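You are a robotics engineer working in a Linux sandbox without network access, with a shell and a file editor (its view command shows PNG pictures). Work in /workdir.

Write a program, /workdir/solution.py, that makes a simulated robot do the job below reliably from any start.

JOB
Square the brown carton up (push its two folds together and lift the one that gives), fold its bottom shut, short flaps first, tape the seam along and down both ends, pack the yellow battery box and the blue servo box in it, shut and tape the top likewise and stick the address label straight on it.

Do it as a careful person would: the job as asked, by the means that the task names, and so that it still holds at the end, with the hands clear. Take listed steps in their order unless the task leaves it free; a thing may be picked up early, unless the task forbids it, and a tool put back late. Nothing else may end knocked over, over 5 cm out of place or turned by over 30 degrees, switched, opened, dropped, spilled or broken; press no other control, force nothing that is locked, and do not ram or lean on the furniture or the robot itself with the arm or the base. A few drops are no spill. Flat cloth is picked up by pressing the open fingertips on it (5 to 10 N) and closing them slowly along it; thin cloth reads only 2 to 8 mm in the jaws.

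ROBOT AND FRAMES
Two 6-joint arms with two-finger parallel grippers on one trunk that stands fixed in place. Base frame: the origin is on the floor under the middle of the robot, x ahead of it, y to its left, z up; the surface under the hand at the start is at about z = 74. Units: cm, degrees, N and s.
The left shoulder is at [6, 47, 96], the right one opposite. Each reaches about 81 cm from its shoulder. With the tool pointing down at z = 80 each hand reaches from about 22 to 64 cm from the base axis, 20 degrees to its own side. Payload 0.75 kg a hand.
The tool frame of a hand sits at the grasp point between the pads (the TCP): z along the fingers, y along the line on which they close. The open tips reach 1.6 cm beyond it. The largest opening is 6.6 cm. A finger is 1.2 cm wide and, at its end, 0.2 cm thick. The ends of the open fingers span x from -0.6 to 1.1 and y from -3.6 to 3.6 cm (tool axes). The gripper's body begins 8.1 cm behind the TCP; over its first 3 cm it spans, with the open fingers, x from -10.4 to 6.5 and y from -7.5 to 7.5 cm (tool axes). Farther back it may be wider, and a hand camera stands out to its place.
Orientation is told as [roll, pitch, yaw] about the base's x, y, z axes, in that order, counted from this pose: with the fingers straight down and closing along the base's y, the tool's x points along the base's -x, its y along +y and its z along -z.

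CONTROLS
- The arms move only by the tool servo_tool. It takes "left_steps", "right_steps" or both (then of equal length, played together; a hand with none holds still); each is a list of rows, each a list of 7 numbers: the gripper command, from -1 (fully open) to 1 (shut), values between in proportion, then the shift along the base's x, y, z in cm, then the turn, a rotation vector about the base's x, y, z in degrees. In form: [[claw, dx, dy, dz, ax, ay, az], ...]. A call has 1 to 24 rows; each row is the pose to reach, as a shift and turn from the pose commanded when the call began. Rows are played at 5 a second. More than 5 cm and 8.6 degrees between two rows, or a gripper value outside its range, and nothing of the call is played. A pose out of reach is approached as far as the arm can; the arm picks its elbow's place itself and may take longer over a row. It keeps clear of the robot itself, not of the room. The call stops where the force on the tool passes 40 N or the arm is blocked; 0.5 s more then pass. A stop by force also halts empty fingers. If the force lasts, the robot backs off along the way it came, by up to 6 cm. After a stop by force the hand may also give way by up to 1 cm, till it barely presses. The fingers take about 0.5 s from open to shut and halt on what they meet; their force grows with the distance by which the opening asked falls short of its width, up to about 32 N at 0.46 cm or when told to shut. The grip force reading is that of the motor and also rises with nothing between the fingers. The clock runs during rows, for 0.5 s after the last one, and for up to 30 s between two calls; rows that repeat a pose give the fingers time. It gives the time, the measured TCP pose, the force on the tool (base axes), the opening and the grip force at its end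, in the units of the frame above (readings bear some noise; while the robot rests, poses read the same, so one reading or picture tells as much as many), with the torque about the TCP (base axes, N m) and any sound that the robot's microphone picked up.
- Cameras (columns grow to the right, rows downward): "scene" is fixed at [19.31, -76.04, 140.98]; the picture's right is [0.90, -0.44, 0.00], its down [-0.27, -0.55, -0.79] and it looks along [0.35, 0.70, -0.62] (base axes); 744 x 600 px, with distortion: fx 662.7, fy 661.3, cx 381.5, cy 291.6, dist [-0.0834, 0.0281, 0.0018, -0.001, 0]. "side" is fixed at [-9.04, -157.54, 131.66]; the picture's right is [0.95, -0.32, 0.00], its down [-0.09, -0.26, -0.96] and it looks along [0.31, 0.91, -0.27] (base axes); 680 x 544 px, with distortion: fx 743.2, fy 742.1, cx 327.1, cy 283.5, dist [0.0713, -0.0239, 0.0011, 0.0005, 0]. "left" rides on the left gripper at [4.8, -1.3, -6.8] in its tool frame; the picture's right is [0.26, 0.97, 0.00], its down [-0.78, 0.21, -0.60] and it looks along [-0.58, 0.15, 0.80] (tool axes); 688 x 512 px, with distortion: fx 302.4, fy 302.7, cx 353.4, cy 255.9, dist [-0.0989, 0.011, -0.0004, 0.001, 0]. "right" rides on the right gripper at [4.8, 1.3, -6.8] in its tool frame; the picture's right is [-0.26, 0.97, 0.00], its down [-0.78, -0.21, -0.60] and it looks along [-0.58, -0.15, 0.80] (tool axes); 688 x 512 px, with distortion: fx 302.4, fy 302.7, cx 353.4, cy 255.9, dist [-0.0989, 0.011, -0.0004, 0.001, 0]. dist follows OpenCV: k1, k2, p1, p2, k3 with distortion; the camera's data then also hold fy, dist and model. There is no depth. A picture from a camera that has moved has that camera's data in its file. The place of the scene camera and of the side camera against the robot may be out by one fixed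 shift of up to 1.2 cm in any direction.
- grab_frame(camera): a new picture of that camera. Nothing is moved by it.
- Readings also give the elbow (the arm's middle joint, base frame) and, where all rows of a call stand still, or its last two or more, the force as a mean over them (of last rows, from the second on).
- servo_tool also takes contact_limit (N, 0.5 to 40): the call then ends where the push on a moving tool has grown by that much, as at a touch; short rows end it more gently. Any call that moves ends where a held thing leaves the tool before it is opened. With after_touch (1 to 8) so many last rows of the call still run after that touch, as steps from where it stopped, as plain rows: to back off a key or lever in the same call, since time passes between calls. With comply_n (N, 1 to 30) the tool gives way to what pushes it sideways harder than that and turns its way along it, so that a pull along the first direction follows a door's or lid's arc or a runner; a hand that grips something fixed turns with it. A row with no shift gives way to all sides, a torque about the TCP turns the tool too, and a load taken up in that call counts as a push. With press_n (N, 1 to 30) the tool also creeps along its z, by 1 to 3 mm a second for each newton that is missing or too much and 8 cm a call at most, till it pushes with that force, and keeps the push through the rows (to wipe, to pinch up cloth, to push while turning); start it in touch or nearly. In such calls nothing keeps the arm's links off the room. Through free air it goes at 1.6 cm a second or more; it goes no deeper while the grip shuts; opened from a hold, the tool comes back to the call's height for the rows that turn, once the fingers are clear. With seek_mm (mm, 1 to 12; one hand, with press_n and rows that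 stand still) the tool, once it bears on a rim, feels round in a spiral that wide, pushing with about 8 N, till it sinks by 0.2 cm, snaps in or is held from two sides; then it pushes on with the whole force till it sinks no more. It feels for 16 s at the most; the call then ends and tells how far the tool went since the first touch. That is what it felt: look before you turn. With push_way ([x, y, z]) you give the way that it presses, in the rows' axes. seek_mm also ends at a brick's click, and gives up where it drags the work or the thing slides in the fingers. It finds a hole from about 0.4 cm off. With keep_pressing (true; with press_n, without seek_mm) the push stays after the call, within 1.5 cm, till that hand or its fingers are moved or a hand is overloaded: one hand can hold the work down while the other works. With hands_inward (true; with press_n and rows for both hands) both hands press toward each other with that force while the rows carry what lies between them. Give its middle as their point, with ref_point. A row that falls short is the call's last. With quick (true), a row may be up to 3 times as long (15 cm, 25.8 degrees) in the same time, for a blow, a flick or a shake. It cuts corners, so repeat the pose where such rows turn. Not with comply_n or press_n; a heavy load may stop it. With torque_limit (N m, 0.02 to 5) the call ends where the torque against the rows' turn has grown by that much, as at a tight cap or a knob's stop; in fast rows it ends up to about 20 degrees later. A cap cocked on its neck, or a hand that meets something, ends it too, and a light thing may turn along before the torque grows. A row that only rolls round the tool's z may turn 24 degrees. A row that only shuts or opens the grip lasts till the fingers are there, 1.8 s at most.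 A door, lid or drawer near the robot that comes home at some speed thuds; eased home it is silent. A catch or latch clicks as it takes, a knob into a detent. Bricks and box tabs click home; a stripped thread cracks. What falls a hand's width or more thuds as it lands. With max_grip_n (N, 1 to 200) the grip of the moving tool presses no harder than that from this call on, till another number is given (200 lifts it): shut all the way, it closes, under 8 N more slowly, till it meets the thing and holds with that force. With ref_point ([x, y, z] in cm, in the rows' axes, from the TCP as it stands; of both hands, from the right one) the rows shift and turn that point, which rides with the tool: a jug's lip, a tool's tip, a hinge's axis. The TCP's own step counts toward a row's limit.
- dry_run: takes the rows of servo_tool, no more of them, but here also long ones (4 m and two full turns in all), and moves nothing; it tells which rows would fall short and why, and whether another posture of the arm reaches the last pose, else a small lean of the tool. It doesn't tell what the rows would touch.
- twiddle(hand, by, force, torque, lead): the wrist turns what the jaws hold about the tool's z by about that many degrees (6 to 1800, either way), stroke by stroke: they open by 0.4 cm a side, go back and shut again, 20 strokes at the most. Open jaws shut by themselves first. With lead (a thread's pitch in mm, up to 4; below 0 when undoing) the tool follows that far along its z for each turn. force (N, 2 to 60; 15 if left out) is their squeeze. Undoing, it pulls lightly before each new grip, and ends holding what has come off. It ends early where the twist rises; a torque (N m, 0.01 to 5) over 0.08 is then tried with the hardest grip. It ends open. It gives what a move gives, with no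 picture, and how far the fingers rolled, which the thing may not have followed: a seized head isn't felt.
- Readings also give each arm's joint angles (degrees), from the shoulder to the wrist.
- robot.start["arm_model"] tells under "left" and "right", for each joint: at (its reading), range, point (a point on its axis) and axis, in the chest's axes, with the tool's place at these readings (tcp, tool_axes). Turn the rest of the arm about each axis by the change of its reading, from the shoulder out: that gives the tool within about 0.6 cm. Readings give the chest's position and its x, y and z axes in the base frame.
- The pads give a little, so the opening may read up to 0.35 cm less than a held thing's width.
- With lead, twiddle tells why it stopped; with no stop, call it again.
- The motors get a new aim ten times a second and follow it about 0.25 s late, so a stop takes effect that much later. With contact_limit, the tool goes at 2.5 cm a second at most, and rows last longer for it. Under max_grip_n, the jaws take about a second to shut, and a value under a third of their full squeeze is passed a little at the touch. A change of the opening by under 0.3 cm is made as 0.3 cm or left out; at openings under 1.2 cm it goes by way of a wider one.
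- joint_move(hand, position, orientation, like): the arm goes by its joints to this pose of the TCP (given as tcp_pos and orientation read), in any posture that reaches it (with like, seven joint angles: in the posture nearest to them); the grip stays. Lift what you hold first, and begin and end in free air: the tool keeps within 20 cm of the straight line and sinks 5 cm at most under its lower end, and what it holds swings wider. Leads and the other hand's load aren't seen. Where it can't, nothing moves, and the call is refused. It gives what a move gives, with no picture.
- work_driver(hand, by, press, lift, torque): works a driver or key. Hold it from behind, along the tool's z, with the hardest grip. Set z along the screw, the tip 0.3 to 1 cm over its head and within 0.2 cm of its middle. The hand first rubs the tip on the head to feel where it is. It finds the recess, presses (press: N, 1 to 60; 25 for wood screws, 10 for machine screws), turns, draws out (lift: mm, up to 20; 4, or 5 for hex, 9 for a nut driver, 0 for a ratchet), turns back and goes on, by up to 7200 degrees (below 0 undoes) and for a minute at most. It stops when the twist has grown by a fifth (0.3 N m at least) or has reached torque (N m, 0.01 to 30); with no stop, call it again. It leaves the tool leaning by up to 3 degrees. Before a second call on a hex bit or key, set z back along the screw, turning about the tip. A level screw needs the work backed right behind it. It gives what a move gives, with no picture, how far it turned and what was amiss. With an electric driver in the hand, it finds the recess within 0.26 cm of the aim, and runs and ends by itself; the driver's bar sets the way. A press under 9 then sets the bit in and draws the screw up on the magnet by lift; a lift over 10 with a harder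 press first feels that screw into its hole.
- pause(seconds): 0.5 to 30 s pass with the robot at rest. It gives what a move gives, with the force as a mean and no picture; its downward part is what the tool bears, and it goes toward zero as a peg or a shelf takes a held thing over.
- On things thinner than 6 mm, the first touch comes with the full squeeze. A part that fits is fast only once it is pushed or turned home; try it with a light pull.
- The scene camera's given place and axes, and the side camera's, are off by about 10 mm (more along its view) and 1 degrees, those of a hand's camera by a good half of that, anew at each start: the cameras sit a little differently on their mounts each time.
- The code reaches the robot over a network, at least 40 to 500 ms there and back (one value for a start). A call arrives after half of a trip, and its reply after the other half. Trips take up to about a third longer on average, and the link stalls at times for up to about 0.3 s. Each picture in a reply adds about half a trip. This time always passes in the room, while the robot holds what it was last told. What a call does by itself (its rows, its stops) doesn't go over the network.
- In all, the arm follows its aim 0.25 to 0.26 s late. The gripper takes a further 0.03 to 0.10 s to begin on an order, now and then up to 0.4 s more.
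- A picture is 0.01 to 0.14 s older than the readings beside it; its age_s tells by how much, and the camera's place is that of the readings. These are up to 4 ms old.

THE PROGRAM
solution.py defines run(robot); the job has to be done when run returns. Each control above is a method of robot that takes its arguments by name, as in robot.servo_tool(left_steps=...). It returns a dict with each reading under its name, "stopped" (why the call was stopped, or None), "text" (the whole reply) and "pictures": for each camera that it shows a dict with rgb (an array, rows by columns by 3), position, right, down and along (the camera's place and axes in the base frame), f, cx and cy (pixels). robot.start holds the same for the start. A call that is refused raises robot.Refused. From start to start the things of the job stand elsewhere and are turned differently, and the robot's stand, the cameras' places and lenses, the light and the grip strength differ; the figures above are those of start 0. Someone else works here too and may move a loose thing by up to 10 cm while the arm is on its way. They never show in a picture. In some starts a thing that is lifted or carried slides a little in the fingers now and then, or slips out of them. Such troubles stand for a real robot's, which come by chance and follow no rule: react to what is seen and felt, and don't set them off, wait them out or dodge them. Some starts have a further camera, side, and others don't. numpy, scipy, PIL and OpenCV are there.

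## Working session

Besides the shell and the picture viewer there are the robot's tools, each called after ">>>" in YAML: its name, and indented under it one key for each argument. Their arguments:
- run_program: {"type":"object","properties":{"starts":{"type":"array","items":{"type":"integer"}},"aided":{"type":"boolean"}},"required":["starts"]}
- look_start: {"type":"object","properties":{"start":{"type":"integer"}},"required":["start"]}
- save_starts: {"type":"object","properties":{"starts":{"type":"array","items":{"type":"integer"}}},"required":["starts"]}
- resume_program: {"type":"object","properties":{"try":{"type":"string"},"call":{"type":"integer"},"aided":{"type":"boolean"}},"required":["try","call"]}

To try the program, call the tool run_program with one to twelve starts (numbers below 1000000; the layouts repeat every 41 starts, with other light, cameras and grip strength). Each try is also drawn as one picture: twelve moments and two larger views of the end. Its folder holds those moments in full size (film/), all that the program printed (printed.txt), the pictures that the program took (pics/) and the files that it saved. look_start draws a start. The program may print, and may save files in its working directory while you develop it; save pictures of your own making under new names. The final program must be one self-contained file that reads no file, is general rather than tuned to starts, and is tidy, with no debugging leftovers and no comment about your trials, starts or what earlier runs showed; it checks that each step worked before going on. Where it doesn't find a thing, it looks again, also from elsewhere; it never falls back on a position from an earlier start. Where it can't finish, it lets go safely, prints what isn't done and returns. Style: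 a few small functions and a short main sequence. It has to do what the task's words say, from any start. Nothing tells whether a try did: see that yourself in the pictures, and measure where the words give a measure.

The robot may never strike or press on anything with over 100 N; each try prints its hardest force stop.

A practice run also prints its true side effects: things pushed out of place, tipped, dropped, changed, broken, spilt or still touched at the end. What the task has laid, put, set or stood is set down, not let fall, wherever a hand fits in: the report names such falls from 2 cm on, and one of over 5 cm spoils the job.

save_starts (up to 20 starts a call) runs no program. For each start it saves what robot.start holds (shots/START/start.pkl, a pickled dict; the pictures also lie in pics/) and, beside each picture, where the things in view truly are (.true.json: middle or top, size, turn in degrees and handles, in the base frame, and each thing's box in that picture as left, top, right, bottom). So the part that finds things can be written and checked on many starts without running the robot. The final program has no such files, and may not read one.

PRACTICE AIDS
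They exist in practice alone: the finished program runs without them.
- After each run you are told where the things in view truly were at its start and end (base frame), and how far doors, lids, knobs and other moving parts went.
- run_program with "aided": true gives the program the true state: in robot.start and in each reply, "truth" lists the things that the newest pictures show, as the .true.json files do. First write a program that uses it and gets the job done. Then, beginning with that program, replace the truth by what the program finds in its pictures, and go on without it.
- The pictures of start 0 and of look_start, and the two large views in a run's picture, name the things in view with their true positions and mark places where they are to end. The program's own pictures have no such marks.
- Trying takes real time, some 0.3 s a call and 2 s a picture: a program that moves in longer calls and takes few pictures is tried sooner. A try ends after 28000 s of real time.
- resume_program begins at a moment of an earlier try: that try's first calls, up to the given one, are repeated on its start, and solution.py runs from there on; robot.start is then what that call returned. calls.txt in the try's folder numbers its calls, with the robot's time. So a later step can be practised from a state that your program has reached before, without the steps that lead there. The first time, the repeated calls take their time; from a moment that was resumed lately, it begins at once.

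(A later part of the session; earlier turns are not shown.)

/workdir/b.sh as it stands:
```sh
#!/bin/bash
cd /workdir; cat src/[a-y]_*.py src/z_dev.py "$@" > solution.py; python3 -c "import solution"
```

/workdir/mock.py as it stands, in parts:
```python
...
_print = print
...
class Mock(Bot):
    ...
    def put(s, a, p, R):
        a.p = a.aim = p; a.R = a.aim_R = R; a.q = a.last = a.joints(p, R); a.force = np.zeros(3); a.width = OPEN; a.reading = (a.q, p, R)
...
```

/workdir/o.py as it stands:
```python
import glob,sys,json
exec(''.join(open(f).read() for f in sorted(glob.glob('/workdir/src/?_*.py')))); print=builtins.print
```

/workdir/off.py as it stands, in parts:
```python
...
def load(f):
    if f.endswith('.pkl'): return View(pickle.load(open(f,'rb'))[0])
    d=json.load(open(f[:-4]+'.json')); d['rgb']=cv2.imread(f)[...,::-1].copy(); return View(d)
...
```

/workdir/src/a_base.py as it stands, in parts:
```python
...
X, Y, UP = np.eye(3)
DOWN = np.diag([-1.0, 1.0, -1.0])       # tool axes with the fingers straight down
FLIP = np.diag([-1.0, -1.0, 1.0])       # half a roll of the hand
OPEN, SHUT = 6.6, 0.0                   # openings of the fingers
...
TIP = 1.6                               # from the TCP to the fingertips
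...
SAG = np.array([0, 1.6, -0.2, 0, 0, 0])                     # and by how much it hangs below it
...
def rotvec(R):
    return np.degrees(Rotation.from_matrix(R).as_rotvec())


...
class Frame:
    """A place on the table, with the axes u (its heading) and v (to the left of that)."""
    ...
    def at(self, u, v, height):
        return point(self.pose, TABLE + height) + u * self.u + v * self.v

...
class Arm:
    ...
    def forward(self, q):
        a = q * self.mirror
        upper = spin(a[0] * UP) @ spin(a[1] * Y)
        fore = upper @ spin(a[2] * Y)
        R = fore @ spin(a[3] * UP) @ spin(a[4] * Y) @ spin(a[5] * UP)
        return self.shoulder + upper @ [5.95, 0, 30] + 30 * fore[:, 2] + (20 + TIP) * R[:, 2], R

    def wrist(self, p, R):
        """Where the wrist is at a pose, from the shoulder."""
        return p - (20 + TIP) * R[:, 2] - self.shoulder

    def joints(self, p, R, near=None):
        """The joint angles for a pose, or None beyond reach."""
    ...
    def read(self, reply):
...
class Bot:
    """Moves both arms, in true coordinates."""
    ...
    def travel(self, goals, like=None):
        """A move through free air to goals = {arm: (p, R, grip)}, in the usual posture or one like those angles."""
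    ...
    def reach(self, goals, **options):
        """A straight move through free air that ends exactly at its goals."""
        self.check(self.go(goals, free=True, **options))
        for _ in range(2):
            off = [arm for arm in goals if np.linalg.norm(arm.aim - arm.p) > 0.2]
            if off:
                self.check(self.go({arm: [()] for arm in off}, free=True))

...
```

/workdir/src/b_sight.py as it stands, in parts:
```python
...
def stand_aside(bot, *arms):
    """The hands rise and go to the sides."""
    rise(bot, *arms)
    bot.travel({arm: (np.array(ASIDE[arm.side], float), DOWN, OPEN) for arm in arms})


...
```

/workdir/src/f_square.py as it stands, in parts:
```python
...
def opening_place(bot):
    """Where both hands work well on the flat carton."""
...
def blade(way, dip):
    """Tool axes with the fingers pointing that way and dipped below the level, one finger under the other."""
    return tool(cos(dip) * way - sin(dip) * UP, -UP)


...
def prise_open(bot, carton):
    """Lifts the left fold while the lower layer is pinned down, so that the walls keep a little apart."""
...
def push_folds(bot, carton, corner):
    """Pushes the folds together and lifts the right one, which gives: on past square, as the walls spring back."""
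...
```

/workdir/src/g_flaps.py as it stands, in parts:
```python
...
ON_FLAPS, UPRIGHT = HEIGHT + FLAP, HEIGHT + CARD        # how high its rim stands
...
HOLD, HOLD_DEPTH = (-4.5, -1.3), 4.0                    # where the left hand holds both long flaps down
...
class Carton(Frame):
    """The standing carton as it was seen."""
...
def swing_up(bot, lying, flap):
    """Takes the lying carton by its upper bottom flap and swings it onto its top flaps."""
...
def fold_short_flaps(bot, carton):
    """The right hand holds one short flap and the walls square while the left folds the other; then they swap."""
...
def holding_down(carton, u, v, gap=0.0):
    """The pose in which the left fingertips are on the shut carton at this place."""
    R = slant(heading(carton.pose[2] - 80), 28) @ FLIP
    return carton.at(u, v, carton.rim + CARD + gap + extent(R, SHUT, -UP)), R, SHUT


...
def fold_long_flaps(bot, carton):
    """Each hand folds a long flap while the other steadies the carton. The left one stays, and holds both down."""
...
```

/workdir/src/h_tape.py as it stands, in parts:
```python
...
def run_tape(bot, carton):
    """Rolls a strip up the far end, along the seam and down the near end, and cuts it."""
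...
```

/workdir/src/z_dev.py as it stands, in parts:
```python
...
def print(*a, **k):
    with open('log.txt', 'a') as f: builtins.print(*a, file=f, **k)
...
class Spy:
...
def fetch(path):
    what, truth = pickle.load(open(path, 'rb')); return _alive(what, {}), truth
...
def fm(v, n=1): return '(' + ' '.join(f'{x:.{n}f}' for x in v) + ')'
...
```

View /workdir/v/a.png

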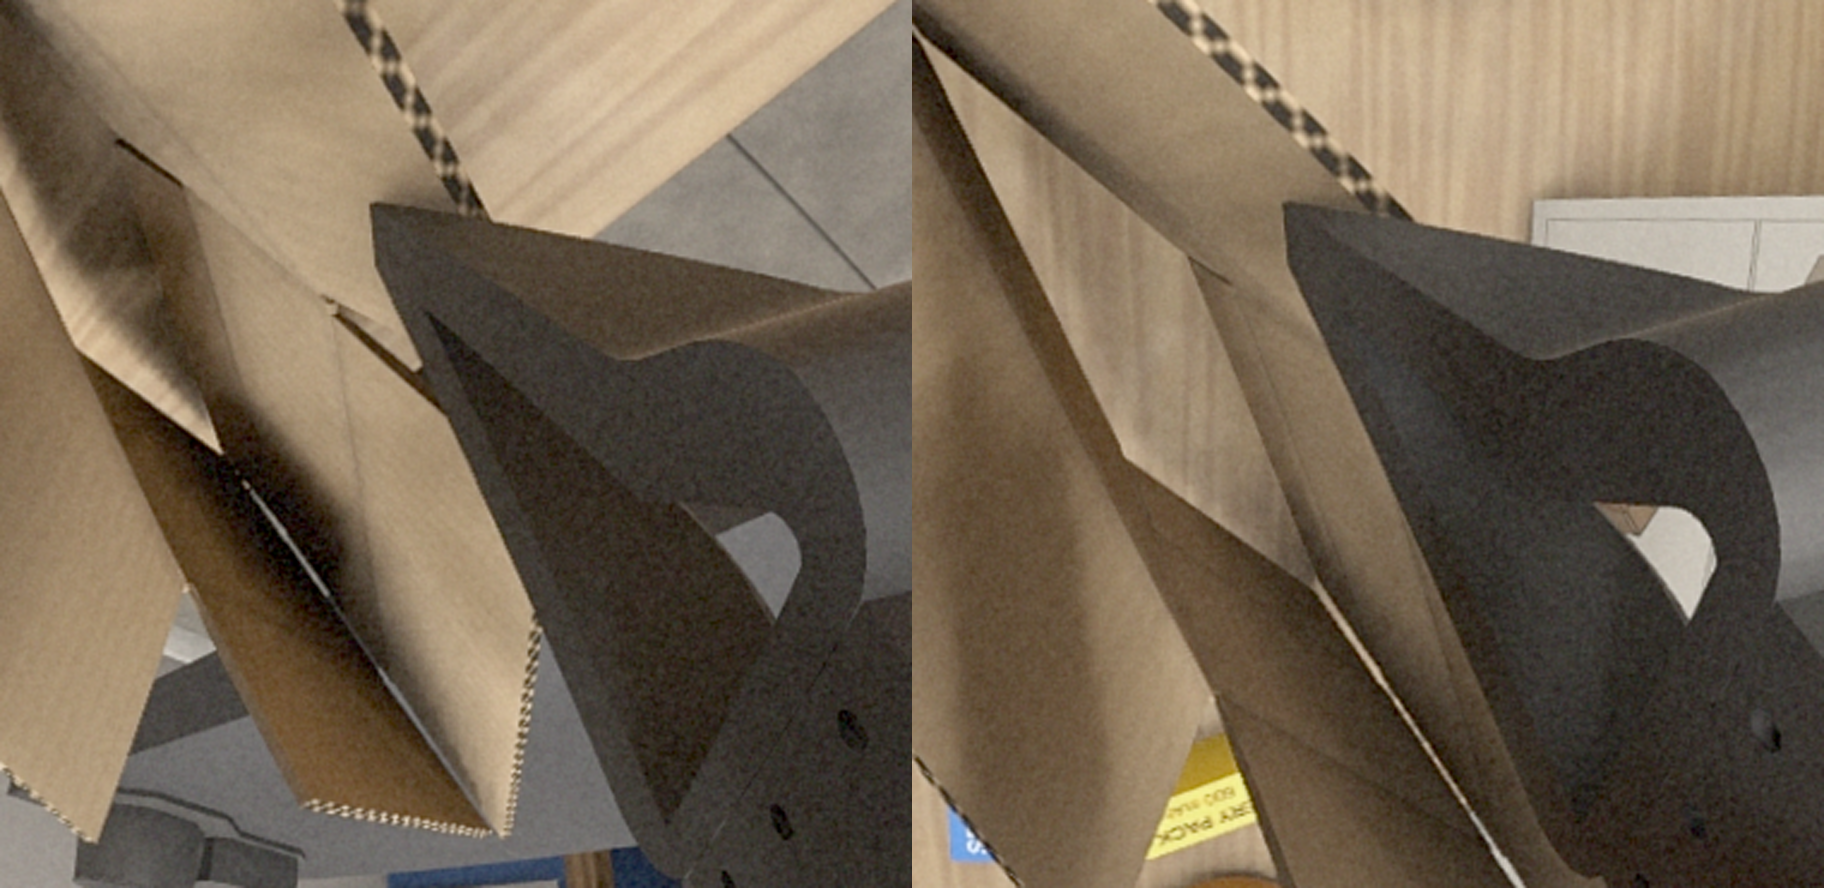

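```bash
cd /workdir; cat > /tmp/g1.py <<'E'
exec(open('/workdir/mock.py').read())
import pickle
REC = []
def run_case(name, f):
    b = Mock()
    try: f(b)
    except Trouble as t: _print(name, t)
    for where, side, sl, q5, step, q, guard in b.rec: REC.append((name, where, side, q, guard))
def prise(lab):
    def f(b):
        b.places['label'] = np.array(lab, float); c = Frame(opening_place(b) + 0.5 * X); b.bear = lambda a, F: None; b.feel = lambda a, p: (b.reach({a: [(p + 1.6 * UP,), (p,)]}), 0 * UP)[1]; prise_open(b, c)
    return f
def push(lab):
    def f(b):
        b.places['label'] = np.array(lab, float); push_folds(b, Frame(opening_place(b) + 0.5 * X), 8)
    return f
def swing(lab):
    def f(b):
        b.places['label'] = np.array(lab, float); b.corner = 85; swing_up(b, Frame(opening_place(b) + 0.5 * X), -25)
    return f
for tag, lab in (('std', (60, 15, -90)), ('tight', (49, 1.9, -97.2))):
    for g in (prise, push, swing): run_case(tag + ' ' + g.__name__, g(lab))
def see_slip(*a): return 0, 0, 0
def photo(*a): return None
for rim in (ON_FLAPS, UPRIGHT):
    def f(b):
        c = Carton(np.r_[36.7, -11.7, -20, 90, 90, 90, 90, 90], rim); b.put(b.L, *holding_down(c, *HOLD)[:2]); b.put(b.R, np.array([42,-58,95.]), DOWN @ FLIP); b.R.grip = SHUT; run_tape(b, c)
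    run_case(f'tape {rim}', f)
    run_case(f'shorts {rim}', lambda b: fold_short_flaps(b, Carton(np.r_[36.7, -11.7, -56, 90, 0, 0, 0, 0], rim)))
    run_case(f'longs {rim}', lambda b: fold_long_flaps(b, Carton(np.r_[36.7, -11.7, -20, 90, 0, 90, 0, 90], rim)))
best = {}
for name, where, side, q, guard in REC:
    k = (name, where, side)
    if k not in best or guard < best[k][1]: best[k] = (q, guard)
out = [(k, q, g) for k, (q, g) in best.items() if g < 7.5]
# thin out near duplicates
keep_ = []
for k, q, g in sorted(out, key=lambda o: o[2]):
    if all(k[2] != k2[2] or np.abs(q - q2).max() > 5 for k2, q2, _ in keep_): keep_.append((k, q, g))
for k, q, g in keep_: _print(k, fm(q, 0), round(g, 1))
pickle.dump([(k, q.tolist(), float(g)) for k, q, g in keep_], open('/workdir/probe.pk', 'wb'))
E
python3 /tmp/g1.py; cat src/i_pack.py
```

```text
('tight prise', 'lift_fold:1142', 'l') (65 42 92 71 17 2) 1.9
('tight push', 'push_folds:1208', 'l') (57 31 113 109 23 -132) 2.4
('tight push', 'meet_folds:1184', 'l') (60 35 103 100 20 -119) 2.6
('tight prise', 'lift_fold:1134', 'l') (65 40 89 57 19 16) 2.6
('std prise', 'lift_flap:1122', 'r') (47 22 153 18 -45 -92) 3.0
('tight prise', 'lift_fold:1138', 'l') (65 46 86 66 18 7) 3.1
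('std prise', 'prise_open:1168', 'r') (38 25 156 8 -51 -90) 3.5
('tight prise', 'lift_flap:1122', 'r') (14 21 158 -28 -49 -90) 3.5
('std prise', '<lambda>:11', 'r') (46 13 152 21 -36 -97) 3.6
('tight push', 'meet_folds:1185', 'l') (60 44 98 109 21 -129) 3.6
('std prise', 'lift_flap:1117', 'r') (45 28 149 16 -47 -91) 4.0
('tight prise', '<lambda>:11', 'r') (15 9 158 -33 -39 -81) 4.0
('tight prise', 'lift_fold:1140', 'l') (64 48 80 54 21 19) 4.6
('tight prise', 'prise_open:1168', 'r') (3 25 156 -37 -51 -91) 4.6
('tight prise', 'lift_flap:1117', 'r') (16 28 154 -24 -52 -91) 4.8
('std prise', 'prise_open:1166', 'r') (37 29 147 7 -46 -91) 5.3
('tape 9.45', 'roll:1598', 'r') (105 21 119 -92 67 71) 5.5
('tight push', 'meet_folds:1183', 'l') (61 24 104 70 20 -88) 5.7
('tight swing', 'swing_up:1330', 'r') (56 -6 153 -141 29 63) 5.7
('std swing', 'swing_up:1330', 'r') (66 6 136 -113 33 48) 5.8
('std prise', 'lift_fold:1142', 'l') (55 35 107 90 22 -26) 5.8
('std push', 'push_folds:1208', 'l') (41 18 126 94 32 -129) 6.3
('std prise', 'lift_fold:1134', 'l') (55 32 104 77 23 -12) 6.4
('longs 9.45', 'fold_long_flaps:1504', 'r') (46 12 132 96 16 -116) 6.6
('std push', 'meet_folds:1184', 'l') (49 24 115 90 28 -117) 6.7
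('tight push', 'push_folds:1215', 'l') (53 7 125 79 25 -102) 6.7
('longs 9.45', 'fold_long_flaps:1509', 'r') (44 5 134 76 17 -96) 6.7
('std prise', 'lift_fold:1138', 'l') (55 39 102 86 22 -22) 6.8
('longs 9.45', 'fold_long_flaps:1503', 'r') (38 -8 143 65 22 -90) 6.8
('shorts 9.45', 'crease:1377', 'l') (66 44 63 -10 67 103) 7.2
('tight swing', 'swing_up:1329', 'r') (63 -23 160 -116 26 41) 7.3


# ---------------------------------------------------------------- turning the carton over and packing it

def clamping(bot, frame, height, half, lean, roll):
    """Both hands' poses with their open fingertips that far from a middle, rolled about the line between them."""
    goals = {}
    for arm, out in ((bot.L, frame.v), (bot.R, -frame.v)):
        R = tool(-out, np.cross(turn(frame.v, 10 - roll) @ UP, out)) @ turn(Y, -lean * np.sign(cos(roll)))
        goals[arm] = frame.at(0, 0, height) + (half + extent(R, OPEN, -out)) * out, R, OPEN
    return goals


def roll_over(bot, carton):
    """Both hands take the carton by its long walls and roll it, low over the table, onto its taped bottom."""
    def go(*stops, **options):
        poses = [clamping(bot, *stop) for stop in stops]
        bot.check(bot.go({arm: [goals[arm] for goals in poses] for arm in bot.arms}, **options))
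        ct(bot, stops[-1])  #DEV

    u, v = feeder_corners(bot, carton.pose).T
    shift, high, low = np.clip(u[v < 28].min(initial=9) - 3, -4, 0), 10.2, UPRIGHT + FLAP - 10.2
    start = Frame(np.r_[carton.at(shift, 0, 0)[:2], carton.pose[2]])
    end = Frame((min(36, feeder_corners(bot, (0, 0, 0))[:, 0].min() - 9.5), -15, 0))
    rise(bot, *bot.arms, height=99)
    bot.travel(clamping(bot, start, 24, 11, 8, 0))
    bot.reach({arm: [goal] for arm, goal in clamping(bot, start, high, 9, 8, 0).items()}, step=1.5)
    for half in np.arange(7.2, 5.5, -0.25):
        go((start, high, half, 8, 0), step=0.6)
        if (bot.L.force - bot.R.force) @ carton.v / 2 > 13:
            break
    else:
        raise Trouble('the carton is not between the hands')
    go((start, 12, half, 8, 0), (end, 14, half, 0, 0), step=1, sweep=3)
    go(*[(end, np.interp(a, (0, 45, 135, 180), (14, 17, 14, 9)), half, 0, a) for a in range(15, 181, 15)])
    shot(bot, 'rolled', ('side',))  #DEV
    bot.places['carton'], bot.rim, bot.flaps = np.r_[end.at(shift, 0, 0)[:2], 0], UPRIGHT, np.zeros(4)
    bot.taped = False
    go((end, low + 1.5, half, 10, 180), (end, low, half, 10, 180), step=0.7)
    go((end, low, 7.6, 14, 180), (end, low + 1, 10, 25, 180), step=0.7)
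    go((end, 25, 13, 25, 180), free=True)


def turn_over(bot):
    if bot.rim == ON_FLAPS:
        roll_over(bot, see_standing(bot))
    stand_aside(bot, *bot.arms)
    place_carton(bot, see_standing(bot), SHORT_WAY)


PACKED = {'yellow': (0.7, CARD), 'blue': (1.8, CARD + 3.5)}     # place across the carton, and height
PACK_GRIP, PACK_LEAN = 3.2, -24                                 # so the hand fits between the flaps


def lies_ready(bot, colour):
    dx, dy, turned = bot.places[colour] - bot.parking[colour]
    return np.hypot(dx, dy) < 3 and abs(wrap(turned, 180)) < 25


def plan_packing(bot, colour, foot):
    if not lies_ready(bot, colour):
        raise Trouble(f'the {colour} box does not lie ready')
    (x, y, way), wanted = bot.places[colour], bot.parking[colour][2]
    return bot.R, Frame((x, y, wanted + wrap(way - wanted, 180))), (PACK_LEAN, PACK_GRIP - PACKED[colour][0]), 0


def see_slip(view, colour, hold):
    """How far the box has slid along itself and upward in the fingers, and how far it has tipped."""
    (p, R), (p0, R0) = view.hand, box_hold(Frame((0, 0, 0)), colour, 0, *hold)
    faces = block(BOXES[colour]) + TABLE * UP - p0
    x, score = fit([view], lambda x: np.array([p + (faces @ turn(Y, k[3]).T + k[:3]) @ R0 @ R.T for k in x]),
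                   np.zeros(4), (0.5, 0.1, 0.4, 6), 1500, 0.3)
    print('   slip', x, round(score, 2))  #DEV
    return x[0], x[2], x[3]


def lower_box(bot, carton, colour, hold):
    """Carries the box over the flaps and down to its place in the carton, and lets go."""
    def packed(height):
        return box_hold(Frame(np.r_[carton.at(0, v, 0)[:2], carton.pose[2] + 90]), colour, foot + height, *hold)

    arm, (v, foot) = bot.R, PACKED[colour]
    p, R = packed(21 - foot)
    for stop in ((point(arm.aim + 0.1 * (p - arm.aim), p[2]),), (p, R)):
        bot.check(bot.go({arm: [stop]}, free=True))
        along, up, tipped = see_slip(photo(bot, arm), colour, hold)
        if abs(along) > 0.9 or abs(up) > 1 or abs(tipped) > 15 or arm.width < 2:
            raise Trouble(f'the {colour} box has slipped')
    bot.reach({arm: [packed(17.5 - foot)]})
    why = bot.go({arm: [packed(-up)]}, step=0.8)
    bt(bot, colour, 'down')  #DEV
    if why or arm.p[2] - arm.aim[2] > 0.8:
        bot.go({arm: [packed(21 - foot)]}, step=1.2, free=True)
        raise Trouble(f'the {colour} box does not go down to its place')
    bot.grip(arm, BOXES[colour][1] + 1.4)
    bot.check(bot.go({arm: [packed(17 - foot)]}, step=1.2, free=True))


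def is_packed(bot, colour):
    carton, foot = Frame(bot.places['carton']), PACKED[colour][1]
    make_way(bot, bot.R)
    pose = find_box(look(bot, bot.R, carton.at(0, 0, foot + 3), 28 - foot), colour, foot)
    print('   packed at', None if pose is None else carton.local(point(pose, 0)), pose)  #DEV
    return pose is not None and np.all(np.abs(carton.local(point(pose, 0))[:2]) < (5, 4))


def pack_box(bot, colour):
    carton = place_carton(bot, see_standing(bot), SHORT_WAY)
    if bot.places[colour] is None and is_packed(bot, colour):
        return
    if bot.places[colour] is None or not lies_ready(bot, colour):
        park_box(bot, colour)
    arm, hold = pick_box(bot, colour, 0.0, plan_packing)
    start = arm.aim, arm.aim_R
    try:
        lower_box(bot, carton, colour, hold)
    except Trouble:
        if arm.width > 2 and arm.grip == SHUT:
            bot.go({arm: [(point(start[0], arm.aim[2]), start[1]), (start[0] - 4.3 * UP,)]}, step=1.5)
        raise
    bot.places[colour] = None
    if not is_packed(bot, colour):
        raise Trouble(f'the {colour} box is not in the carton')


def pack_yellow(bot):
    pack_box(bot, 'yellow')


def pack_blue(bot):
    pack_box(bot, 'blue')
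```

```bash
cd /workdir; cat > /tmp/e_probe.py <<'E'
def run(robot):
    import re
    bot = Bot(Spy(robot)); P = pickle.load(open('/workdir/probe.pk', 'rb'))
    pick = [0, 1, 3, 4, 6, 7, 8, 10, 11, 13, 15, 16, 18, 19, 20, 23]
    first = True
    for side in 'rl':
        arm = bot.R if side == 'r' else bot.L
        stand_aside(bot, *bot.arms)
        for k, q, g in sorted([P[i] for i in pick if P[i][0][2] == side], key=lambda o: o[1][4]):
            q = np.array(q); p, R = arm.forward(q)
            try: bot.travel({arm: (p + [5, 0, 12], R, 4)}, like=q)
            except Exception as e: print(k, 'travel', e); continue
            out = []
            for way in (-X, -UP, Y, -Y):
                tcp, R0 = arm.told - TIP * arm.told_R[:, 2], arm.told_R
                rows = [[float(v) for v in (0, *(p + way * d - TIP * R[:, 2] - tcp), *rotvec(R @ R0.T))] for d in np.arange(-3, 8.6, 0.5)]
                t = robot.dry_run(**{arm.side + '_steps': rows})['text']
                if first: print(t); first = False
                print('     ', fm(way, 0), t.replace('\n', ' ')[:330])
            print(k, fm(q, 0), fm(p), 'model', round(g, 1))
E
./b.sh /tmp/e_probe.py
```

```text
(no output)
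```

>>> run_program:
  starts: [209]
  aided: true

```text
start 209: the program ran to its end; ended at 143 s after 101 calls; force stops 0; side effects: none; picture: runs/119_start209/film.png
truly, at the start (base frame, cm): brown carton middle [43.7, -8.9, 74.2], turned -113.0 degrees; yellow battery box middle [39.3, 13.7, 75.7], turned -6.0 degrees; brown carton inside top [40.1, -7.3, 81.3], turned -113.0 degrees; blue servo box middle [28.8, 7.0, 75.4], turned -92.0 degrees; address label middle [53.8, 13.1, 81.5], turned -98.0 degrees; brown carton back bottom flap middle [30.7, -18.5, 75.1], turned to 0.0 degrees (shut 90.0, open 0.0); brown carton front bottom flap middle [36.2, -5.6, 74.2], turned to 0.0 degrees (shut 90.0, open 0.0); brown carton back wall middle [38.1, -21.7, 75.1], turned to 178.0 degrees (shut 90.0, open 0.0); brown carton left bottom flap middle [37.8, -3.0, 74.8], turned to 0.0 degrees (shut 90.0, open 0.0); brown carton right bottom flap middle [29.8, -21.4, 74.4], turned to -0.0 degrees (shut 90.0, open 0.0); brown carton left wall middle [44.9, -6.1, 74.8], turned to 2.0 degrees (shut 90.0, open 0.0); brown carton right wall middle [36.9, -24.5, 74.4], turned to 2.0 degrees (shut 90.0, open 0.0); brown carton back top flap middle [45.6, -24.9, 75.1], turned to 0.0 degrees (shut 90.0, open 0.0); brown carton front top flap middle [51.2, -12.1, 74.2], turned to 0.0 degrees (shut 90.0, open 0.0); brown carton left top flap middle [52.0, -9.2, 74.8], turned to 0.0 degrees (shut 90.0, open 0.0); brown carton right top flap middle [44.0, -27.5, 74.4], turned to -0.0 degrees (shut 90.0, open 0.0)
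truly, at the end (base frame, cm): brown carton middle [43.7, -8.9, 74.2], turned -113.0 degrees; yellow battery box middle [39.3, 13.7, 75.7], turned -6.0 degrees; brown carton inside top [40.1, -7.3, 81.3], turned -113.0 degrees; blue servo box middle [28.8, 7.0, 75.4], turned -92.0 degrees; address label middle [53.8, 13.1, 81.5], turned -98.0 degrees; brown carton left bottom flap middle [37.8, -3.0, 74.8], turned to 0.0 degrees (shut 90.0, open 0.0); brown carton front bottom flap middle [36.2, -5.6, 74.2], turned to 0.0 degrees (shut 90.0, open 0.0); brown carton left wall middle [44.9, -6.1, 74.8], turned to 2.0 degrees (shut 90.0, open 0.0); brown carton back bottom flap middle [30.7, -18.5, 75.1], turned to 0.0 degrees (shut 90.0, open 0.0); brown carton left top flap middle [52.0, -9.2, 74.8], turned to 0.0 degrees (shut 90.0, open 0.0); brown carton right bottom flap middle [29.8, -21.4, 74.4], turned to -0.0 degrees (shut 90.0, open 0.0); brown carton back wall middle [38.1, -21.7, 75.1], turned to 178.0 degrees (shut 90.0, open 0.0); brown carton front top flap middle [51.2, -12.1, 74.2], turned to 0.0 degrees (shut 90.0, open 0.0); brown carton right wall middle [36.9, -24.5, 74.4], turned to 2.0 degrees (shut 90.0, open 0.0); label feeder middle [56.4, 12.8, 77.7], turned -98.0 degrees; red tape gun middle [40.3, -42.2, 76.9], turned 10.0 degrees
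truly, parts that move: brown carton back bottom flap turns from 90 (shut) to 0 (open) degrees: 0 at the start, 0 to 0 on the way, 0 at the end; brown carton front bottom flap turns from 90 (shut) to 0 (open) degrees: 0 at the start, 0 to 0 on the way, 0 at the end; brown carton back wall turns from 90 (shut) to 0 (open) degrees: 178 at the start, 178 to 178 on the way, 178 at the end; brown carton left bottom flap turns from 90 (shut) to 0 (open) degrees: 0 at the start, 0 to 0 on the way, 0 at the end; brown carton right bottom flap turns from 90 (shut) to 0 (open) degrees: -0 at the start, -0 to -0 on the way, -0 at the end; brown carton left wall turns from 90 (shut) to 0 (open) degrees: 2 at the start, 2 to 2 on the way, 2 at the end; brown carton right wall turns from 90 (shut) to 0 (open) degrees: 2 at the start, 2 to 2 on the way, 2 at the end; brown carton back top flap turns from 90 (shut) to 0 (open) degrees: 0 at the start, 0 to 0 on the way, 0 at the end
```

```bash
cd /workdir; head -14 runs/119_start209/log.txt | cut -c1-900
```

```text
   hop [ -0.59  -6.01 141.49 -69.97 -13.59 -35.38] [ -0.5  -6.  141.4 -67.7 -12.8 -37.1] time_s: 18.4 left_tcp_pos: [27.51, 42.18, 106.56] left_orientation: [-1.2, -1.0,
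right hand would fall short: row 14, 15, 16, 17, 18, 19, 20, 21, 22, 23, 24 (row 14: the arm would meet the robot's body; short by 0.7 cm and 0.0 degrees; no clear posture reaches the last pose from here; it does with the tool turned by [-20.0, 23.0, 0.0] degrees about the base axes)
      (-1 -0 -0) right hand would fall short: row 14, 15, 16, 17, 18, 19, 20, 21, 22, 23, 24 (row 14: the arm would meet the robot's body; short by 0.7 cm and 0.0 degrees; no clear posture reaches the last pose from here; it does with the tool turned by [-20.0, 23.0, 0.0] degrees about the base axes)
      (-0 -0 -1) every row is in reach
      (0 1 0) every row is in reach
      (-0 -1 -0) every row is in reach
('tight prise', 'prise_open:1168', 'r') (3 25 156 -37 -51 -91) (35.8 -35.1 76.8) model 4.6
      (-1 -0 -0) right hand would fall short: row 12, 13, 14, 15, 16, 17, 18, 19, 20, 21, 22, 23, 24 (row 12: the arm would meet the robot's body; short by 0.6 cm and 0.0 degrees; no clear posture reaches the last pose from here)
      (-0 -0 -1) right hand would fall short: row 20, 21, 22, 23, 24 (row 20: the arm would meet the robot's body; short by 0.4 cm and 0.0 degrees; no clear posture reaches the last pose from here; it does with the tool turned by [-11.0, 6.0, -8.0] degrees about the base axes)
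      (0 1 0) every row is in reach
      (-0 -1 -0) every row is in reach
('std prise', 'prise_open:1168', 'r') (38 25 156 8 -51 -90) (34.1 -27.8 76.8) model 3.5
      (-1 -0 -0) right hand would fall short: row 14, 15, 16, 17, 18, 19, 20, 21, 22, 23, 24 (row 14: the arm would meet the robot's body; short by 0.7 cm and 0.0 degrees; no clear posture reaches the last pose from here; it does with the tool turned by [-3.0, 25.0, 16.0] degrees about the base axes)
      (-0 -0 -1) every row is in reach
```

```bash
cd /workdir; python3 - <<'E'
import re
out=[]
for l in open('runs/119_start209/log.txt'):
    if l.startswith('      ('):
        m=re.search(r'short: row (\d+).*?\(row \d+: ([^;]*); short by ([\d.]+)', l)
        out.append('   -  ' if not m else f'{-3+0.5*(int(m[1])-1)-float(m[3]):5.1f}{"b" if "body" in m[2] else "?"}')
    elif l.startswith("('"): print(*out, l.strip()); out=[]
E
```

```text
  2.8b    -      -      -   ('tight prise', 'prise_open:1168', 'r') (3 25 156 -37 -51 -91) (35.8 -35.1 76.8) model 4.6
  1.9b   6.1b    -      -   ('std prise', 'prise_open:1168', 'r') (38 25 156 8 -51 -90) (34.1 -27.8 76.8) model 3.5
  2.8b    -      -      -   ('tight prise', 'lift_flap:1122', 'r') (14 21 158 -28 -49 -90) (34.7 -32.1 77.9) model 3.5
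  1.8b    -      -      -   ('std prise', 'lift_flap:1117', 'r') (45 28 149 16 -47 -91) (35.1 -23.8 75.8) model 4.0
  4.7b    -      -      -   ('std prise', 'prise_open:1166', 'r') (37 29 147 7 -46 -91) (37.9 -25.6 75.6) model 5.3
  2.2b   6.6b    -      -   ('std prise', 'lift_flap:1122', 'r') (47 22 153 18 -45 -92) (33.6 -24.7 77.9) model 3.0
  6.1b    -      -      -   ('tight prise', '<lambda>:11', 'r') (15 9 158 -33 -39 -81) (35.2 -31.6 81.5) model 4.0
  3.9b    -      -      -   ('std prise', '<lambda>:11', 'r') (46 13 152 21 -36 -97) (34.3 -24.3 81.0) model 3.6
   -      -      -      -   ('longs 9.45', 'fold_long_flaps:1504', 'r') (46 12 132 96 16 -116) (31.5 -12.8 83.1) model 6.6
   -      -      -      -   ('tight swing', 'swing_up:1330', 'r') (56 -6 153 -141 29 63) (31.7 -20.3 90.0) model 5.7
   -      -      -      -   ('std swing', 'swing_up:1330', 'r') (66 6 136 -113 33 48) (33.0 -12.6 90.0) model 5.8
   -     4.7b    -      -   ('tape 9.45', 'roll:1598', 'r') (105 21 119 -92 67 71) (14.3 -1.4 93.0) model 5.5
  5.0b    -      -      -   ('tight prise', 'lift_fold:1142', 'l') (65 42 92 71 17 2) (25.5 -9.6 77.7) model 1.9
  5.7b    -      -      -   ('tight prise', 'lift_fold:1134', 'l') (65 40 89 57 19 16) (26.3 -10.5 80.5) model 2.6
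   -      -      -      -   ('std prise', 'lift_fold:1142', 'l') (55 35 107 90 22 -26) (29.5 -0.9 77.7) model 5.8
  4.6b    -      -      -   ('tight push', 'push_folds:1208', 'l') (57 31 113 109 23 -132) (27.4 -1.2 80.0) model 2.4
```

```bash
cd /workdir; cat > /tmp/g2.py <<'E'
exec(open('/workdir/o.py').read())
import glob, builtins
for d in sorted(glob.glob('runs/11[578]_*')):
    f = sorted(glob.glob(d + '/*ck_s2*.pk'))
    if not f: continue
    bot, T = fetch(f[0]); a = bot.R
    c = Frame((39, -8.5, -60)); R = blade(c.v, 46); p = c.at(12, -11, 2)
    q = a.joints(p, R, np.array([45, 28, 149, 16, -47, -91.])); p1, R1 = a.forward(q - a.offset - SAG)
    builtins.print(d[5:], fm(a.offset), 'tip', fm(p1 - p), 'body', fm(p1 - 11 * R1[:, 2] - p + 11 * R[:, 2]), 'wrist', fm(a.wrist(p1, R1) - a.wrist(p, R)), fm(rotvec(R1 @ R.T), 0))
E
python3 /tmp/g2.py
```

```text
115_start124 (2.2 0.6 -1.1 -4.5 -0.1 -2.7) tip (1.0 -2.2 0.9) body (0.6 -1.6 0.8) wrist (0.2 -1.0 0.7) (3 1 -9)
115_start128 (-0.3 0.1 -0.2 -0.1 -0.6 0.2) tip (-0.0 0.2 0.8) body (-0.1 0.1 0.7) wrist (-0.1 0.0 0.6) (0 -1 0)
115_start131 (2.0 0.4 -0.3 -4.7 -1.4 2.7) tip (1.0 -1.9 0.7) body (0.7 -1.3 0.7) wrist (0.4 -0.7 0.7) (-1 -0 -5)
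115_start137 (-0.5 0.2 -0.4 -0.2 1.2 2.4) tip (0.2 0.5 1.2) body (-0.0 0.2 0.9) wrist (-0.3 0.0 0.6) (-0 -3 2)
115_start139 (1.2 0.3 -0.4 -1.1 -2.2 -1.9) tip (0.1 -0.9 0.4) body (0.2 -0.7 0.5) wrist (0.2 -0.5 0.7) (1 2 -3)
115_start144 (0.0 0.0 0.2 -1.4 -0.4 1.7) tip (0.4 0.1 0.9) body (0.3 0.1 0.8) wrist (0.1 0.1 0.6) (0 -1 -0)
115_start145 (-1.0 -0.1 0.0 2.6 0.7 -0.4) tip (-0.3 1.3 1.1) body (-0.3 0.8 0.8) wrist (-0.3 0.3 0.6) (1 -2 3)
115_start146 (-0.5 -0.1 0.2 1.4 -0.3 -0.8) tip (-0.1 0.8 0.9) body (-0.1 0.5 0.8) wrist (-0.1 0.2 0.6) (1 -1 1)
115_start148 (0.2 0.8 -0.7 -2.0 3.4 -1.6) tip (1.2 -0.1 2.2) body (0.5 -0.2 1.5) wrist (-0.2 -0.2 0.8) (4 -3 -4)
115_start153 (1.7 0.1 0.1 -4.8 -0.8 -3.1) tip (1.2 -1.6 0.8) body (0.9 -1.0 0.7) wrist (0.5 -0.4 0.6) (3 1 -9)
117_start139 (1.2 0.2 -0.4 -1.1 -2.2 -1.9) tip (0.2 -0.9 0.4) body (0.2 -0.7 0.5) wrist (0.2 -0.5 0.7) (1 2 -4)
117_start146 (-0.6 -0.1 0.2 1.4 -0.3 -0.8) tip (-0.1 0.9 0.9) body (-0.1 0.5 0.7) wrist (-0.1 0.2 0.6) (1 -1 1)
118_start139 (1.2 0.2 -0.4 -1.1 -2.1 -2.0) tip (0.2 -0.9 0.4) body (0.2 -0.7 0.5) wrist (0.2 -0.5 0.7) (1 2 -4)
118_start205 (-0.6 -0.1 0.3 2.0 -1.9 1.1) tip (-0.5 0.8 0.5) body (-0.3 0.5 0.5) wrist (-0.0 0.3 0.6) (-1 -0 3)
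118_start207 (0.6 0.2 -0.3 -3.9 0.2 -4.6) tip (0.8 -0.9 1.0) body (0.4 -0.6 0.8) wrist (0.1 -0.3 0.6) (4 1 -8)
118_start208 (-1.0 0.0 -0.1 3.4 -1.9 3.6) tip (-1.0 1.1 0.5) body (-0.6 0.7 0.6) wrist (-0.3 0.3 0.6) (-3 -1 7)
118_start209 (-2.3 0.3 -0.8 6.5 -1.0 0.9) tip (-2.0 2.1 0.6) body (-1.4 1.2 0.6) wrist (-0.9 0.4 0.6) (-1 -1 9)
118_start211 (1.0 0.4 -0.5 -2.3 0.5 -1.4) tip (0.8 -0.9 1.1) body (0.4 -0.6 0.9) wrist (0.1 -0.4 0.7) (2 -1 -4)
118_start212 (-0.7 0.4 -0.9 1.2 0.8 -2.9) tip (-0.4 0.6 1.1) body (-0.5 0.2 0.9) wrist (-0.5 -0.1 0.7) (3 -0 -0)
118_start214 (-0.8 0.1 -0.2 0.5 1.9 2.7) tip (0.2 0.9 1.5) body (-0.0 0.5 1.0) wrist (-0.3 0.2 0.6) (-0 -4 3)
118_start215 (0.3 0.3 -0.4 -0.8 -1.0 0.9) tip (0.1 -0.3 0.7) body (0.0 -0.2 0.7) wrist (-0.0 -0.2 0.7) (-0 -0 -0)
118_start216 (-1.4 -0.1 0.4 2.5 -1.2 -0.8) tip (-0.6 1.5 0.8) body (-0.4 1.0 0.7) wrist (-0.2 0.6 0.6) (1 -0 3)
118_start217 (0.8 0.2 -0.1 -1.8 1.1 -0.5) tip (1.0 -0.4 1.3) body (0.6 -0.3 1.0) wrist (0.2 -0.3 0.7) (2 -2 -3)
```

```bash
cd /workdir; sed -e 's/pick = \[.*\]/pick = [4, 6, 7, 8, 10, 11, 13, 14]/' -e 's/q = np.array(q); p, R/q = np.array(q) + [0, 0, 0, 0, 0, 180]; p, R/' -e "s/for side in 'rl'/for side in 'r'/" /tmp/e_probe.py > /tmp/e_probe2.py; ./b.sh /tmp/e_probe2.py; grep -n "def confirm" -A22 src/e_clear.py; grep -n "def withdraw" -A32 src/e_clear.py; grep -n "def rise" -A22 src/b_sight.py
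```

```text
29:def confirm(bot, arm, shape, frame):
30-    """A last look from where the hand is, just before it touches a thing. Gives the thing's frame."""
31-    pose, score = fit([photo(bot, arm)], shape, frame.pose, (0.5, 0.5, 2), 500, 1)
32-    print('   confirm', pose - frame.pose, round(score, 2))  #DEV
33-    if score < 0.4 or np.any(np.abs(pose - frame.pose) > (1.5, 1.5, 8)):
34-        raise Trouble('a thing is not where it was seen')
35-    return Frame(pose)
36-
37-
38-def make_way(bot, arm):
39-    """The other hand stands aside, and this one is high."""
40-    other = bot.L if arm is bot.R else bot.R
41-    if abs(other.p[1]) < 30 and not other.busy:
42-        stand_aside(bot, other)
43-    if arm.p[2] < 88:
44-        rise(bot, arm, height=89)
45-
46-
47-def take_stock(bot):
48-    views = survey(bot)
49-    for name, finder in FINDERS.items():
50-        bot.places[name] = finder(views)
51-    gauge(bot)  #DEV
83:def withdraw(bot, arm):
84-    """Wherever the hand is, it eases off, lets go and rises."""
85-    arm.rest()
86-    arm.busy = False
87-    if arm.p[2] < 97:
88-        bot.move(arm, grip=min(max(arm.grip, arm.width + 1.6), OPEN), max_grip_n=200)
89-        backs = [arm.aim - back * arm.aim_R[:, 2] + UP for back in range(4, -1, -1)]
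90-        bot.move(arm, max(backs, key=lambda p: min(np.linalg.norm(arm.wrist(p, arm.aim_R)), 16.5)), step=1.2, free=True)
91-        rise(bot, arm, height=97)
92-
93-
94-def slide_gun(bot, goal):
95-    """Slides the gun over the table to a place. Gives where it lay."""
96-    was = grip_gun(bot, 0)
97-    bot.check(bot.move(bot.R, Frame(goal).at(*GUN_GRIP) + 0.3 * UP, turn(UP, goal[2]) @ DOWN, step=1.5))
98-    let_go(bot, bot.R, 4.6)
99-    bot.places['gun'] = np.array(goal, float)
100-    if np.any(np.abs(locate(bot, 'gun').pose - goal) > (2.5, 2.5, 12)):
101-        raise Trouble('the gun has not followed')
102-    return was.pose
103-
104-
105-def park_gun(bot):
106-    bot.places.setdefault('home', bot.places['gun'])
107-    was = slide_gun(bot, bot.parking['gun'])
108-    if np.linalg.norm(was[:2] - bot.places['home'][:2]) < 12:
109-        bot.places['home'] = was
110-
111-
112-def clearance(bot, points, but):
113-    """How far the points keep from the table and from the things on it, but one."""
114-    shapes = [('label', LABEL), ('label', FEEDER[1:]), ('gun', HANDLE), ('gun', block((17.5, 12.5, 5.5), (6.6, 0))),
115-              ('carton', block((LENGTH + 1, WIDTH + 1, ON_FLAPS if bot.rim else 0)))]
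181:def rise(bot, *arms, height=95):
182-    """The hands go up: straight, or with the fingers turning down where the wrist would lock on that way."""
183-    for arm in arms:
184-        p, R = point(arm.aim, max(arm.aim[2], height)), arm.aim_R
185-        while np.linalg.norm(arm.wrist(p, R)) > 60.2:
186-            p = p - 0.5 * heading(bearing(p - arm.shoulder))
187-        if arm.ease([(stop, R) for stop in np.linspace(arm.aim, p, 12)], arm.q) > 0 or R[2, 2] < -0.9:
188-            bot.check(bot.move(arm, p, free=True))
189-        else:
190-            bot.travel({arm: (p, spin(45 * np.cross(R[:, 2], -UP)) @ R, arm.grip)})
191-
192-
193-def stand_aside(bot, *arms):
194-    """The hands rise and go to the sides."""
195-    rise(bot, *arms)
196-    bot.travel({arm: (np.array(ASIDE[arm.side], float), DOWN, OPEN) for arm in arms})
197-
198-
199-def survey(bot):
200-    """Looks over the table with both hands, and calibrates them on what they see."""
201-    views = []
202-    stand_aside(bot, *bot.arms)
203-    for arm in bot.arms:
```

>>> run_program:
  starts: [209]
  aided: true

```text
start 209: the program ran to its end; ended at 75 s after 52 calls; force stops 0; side effects: none; picture: runs/120_start209/film.png
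truly, at the start (base frame, cm): brown carton middle [43.7, -8.9, 74.2], turned -113.0 degrees; yellow battery box middle [39.3, 13.7, 75.7], turned -6.0 degrees; brown carton inside top [40.1, -7.3, 81.3], turned -113.0 degrees; blue servo box middle [28.8, 7.0, 75.4], turned -92.0 degrees; address label middle [53.8, 13.1, 81.5], turned -98.0 degrees; brown carton back bottom flap middle [30.7, -18.5, 75.1], turned to 0.0 degrees (shut 90.0, open 0.0); brown carton front bottom flap middle [36.2, -5.6, 74.2], turned to 0.0 degrees (shut 90.0, open 0.0); brown carton back wall middle [38.1, -21.7, 75.1], turned to 178.0 degrees (shut 90.0, open 0.0); brown carton left bottom flap middle [37.8, -3.0, 74.8], turned to 0.0 degrees (shut 90.0, open 0.0); brown carton right bottom flap middle [29.8, -21.4, 74.4], turned to -0.0 degrees (shut 90.0, open 0.0); brown carton left wall middle [44.9, -6.1, 74.8], turned to 2.0 degrees (shut 90.0, open 0.0); brown carton right wall middle [36.9, -24.5, 74.4], turned to 2.0 degrees (shut 90.0, open 0.0); brown carton back top flap middle [45.6, -24.9, 75.1], turned to 0.0 degrees (shut 90.0, open 0.0); brown carton front top flap middle [51.2, -12.1, 74.2], turned to 0.0 degrees (shut 90.0, open 0.0); brown carton left top flap middle [52.0, -9.2, 74.8], turned to 0.0 degrees (shut 90.0, open 0.0); brown carton right top flap middle [44.0, -27.5, 74.4], turned to -0.0 degrees (shut 90.0, open 0.0)
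truly, at the end (base frame, cm): brown carton middle [43.7, -8.9, 74.2], turned -113.0 degrees; yellow battery box middle [39.3, 13.7, 75.7], turned -6.0 degrees; brown carton inside top [40.1, -7.3, 81.3], turned -113.0 degrees; blue servo box middle [28.8, 7.0, 75.4], turned -92.0 degrees; address label middle [53.8, 13.1, 81.5], turned -98.0 degrees; brown carton back wall middle [38.1, -21.7, 75.1], turned to 178.0 degrees (shut 90.0, open 0.0); brown carton right wall middle [36.9, -24.5, 74.4], turned to 2.0 degrees (shut 90.0, open 0.0); brown carton back top flap middle [45.6, -24.9, 75.1], turned to 0.0 degrees (shut 90.0, open 0.0); brown carton right top flap middle [44.0, -27.5, 74.4], turned to -0.0 degrees (shut 90.0, open 0.0); brown carton right bottom flap middle [29.8, -21.4, 74.4], turned to -0.0 degrees (shut 90.0, open 0.0); brown carton back bottom flap middle [30.7, -18.5, 75.1], turned to 0.0 degrees (shut 90.0, open 0.0); red tape gun middle [40.3, -42.2, 76.9], turned 10.0 degrees; brown carton front top flap middle [51.2, -12.1, 74.2], turned to 0.0 degrees (shut 90.0, open 0.0); brown carton left wall middle [44.9, -6.1, 74.8], turned to 2.0 degrees (shut 90.0, open 0.0); brown carton front bottom flap middle [36.2, -5.6, 74.2], turned to 0.0 degrees (shut 90.0, open 0.0); brown carton left top flap middle [52.0, -9.2, 74.8], turned to 0.0 degrees (shut 90.0, open 0.0)
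truly, parts that move: brown carton back bottom flap turns from 90 (shut) to 0 (open) degrees: 0 at the start, 0 to 0 on the way, 0 at the end; brown carton front bottom flap turns from 90 (shut) to 0 (open) degrees: 0 at the start, 0 to 0 on the way, 0 at the end; brown carton back wall turns from 90 (shut) to 0 (open) degrees: 178 at the start, 178 to 178 on the way, 178 at the end; brown carton left bottom flap turns from 90 (shut) to 0 (open) degrees: 0 at the start, 0 to 0 on the way, 0 at the end; brown carton right bottom flap turns from 90 (shut) to 0 (open) degrees: -0 at the start, -0 to -0 on the way, -0 at the end; brown carton left wall turns from 90 (shut) to 0 (open) degrees: 2 at the start, 2 to 2 on the way, 2 at the end; brown carton right wall turns from 90 (shut) to 0 (open) degrees: 2 at the start, 2 to 2 on the way, 2 at the end; brown carton back top flap turns from 90 (shut) to 0 (open) degrees: 0 at the start, 0 to 0 on the way, 0 at the end
```

```bash
cd /workdir; python3 - <<'E'
import re
out=[]
for l in open('runs/120_start209/log.txt'):
    if l.startswith('      ('):
        m=re.search(r'short: row (\d+).*?\(row \d+: ([^;]*); short by ([\d.]+)', l)
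        out.append('   -  ' if not m else f'{-3+0.5*(int(m[1])-1)-float(m[3]):5.1f}{"b" if "body" in m[2] else "?"}')
    elif l.startswith("('"): print(*out, l.strip()); out=[]
E
```

```text
  5.9b    -      -      -   ('tight prise', 'lift_flap:1117', 'r') (16 28 154 -24 -52 89) (36.0 -30.9 75.8) model 4.8
  5.7b    -      -      -   ('tight prise', 'prise_open:1168', 'r') (3 25 156 -37 -51 89) (35.8 -35.1 76.8) model 4.6
  4.1b   5.8b    -      -   ('std prise', 'prise_open:1168', 'r') (38 25 156 8 -51 90) (34.1 -27.8 76.8) model 3.5
  5.5b    -      -      -   ('tight prise', 'lift_flap:1122', 'r') (14 21 158 -28 -49 90) (34.7 -32.1 77.9) model 3.5
  5.1b    -      -      -   ('std prise', 'lift_flap:1117', 'r') (45 28 149 16 -47 89) (35.1 -23.8 75.8) model 4.0
  3.7b   6.6b    -      -   ('std prise', 'lift_flap:1122', 'r') (47 22 153 18 -45 88) (33.6 -24.7 77.9) model 3.0
  6.4b    -      -      -   ('tight prise', '<lambda>:11', 'r') (15 9 158 -33 -39 99) (35.2 -31.6 81.5) model 4.0
  4.2b    -      -      -   ('std prise', '<lambda>:11', 'r') (46 13 152 21 -36 83) (34.3 -24.3 81.0) model 3.6
```

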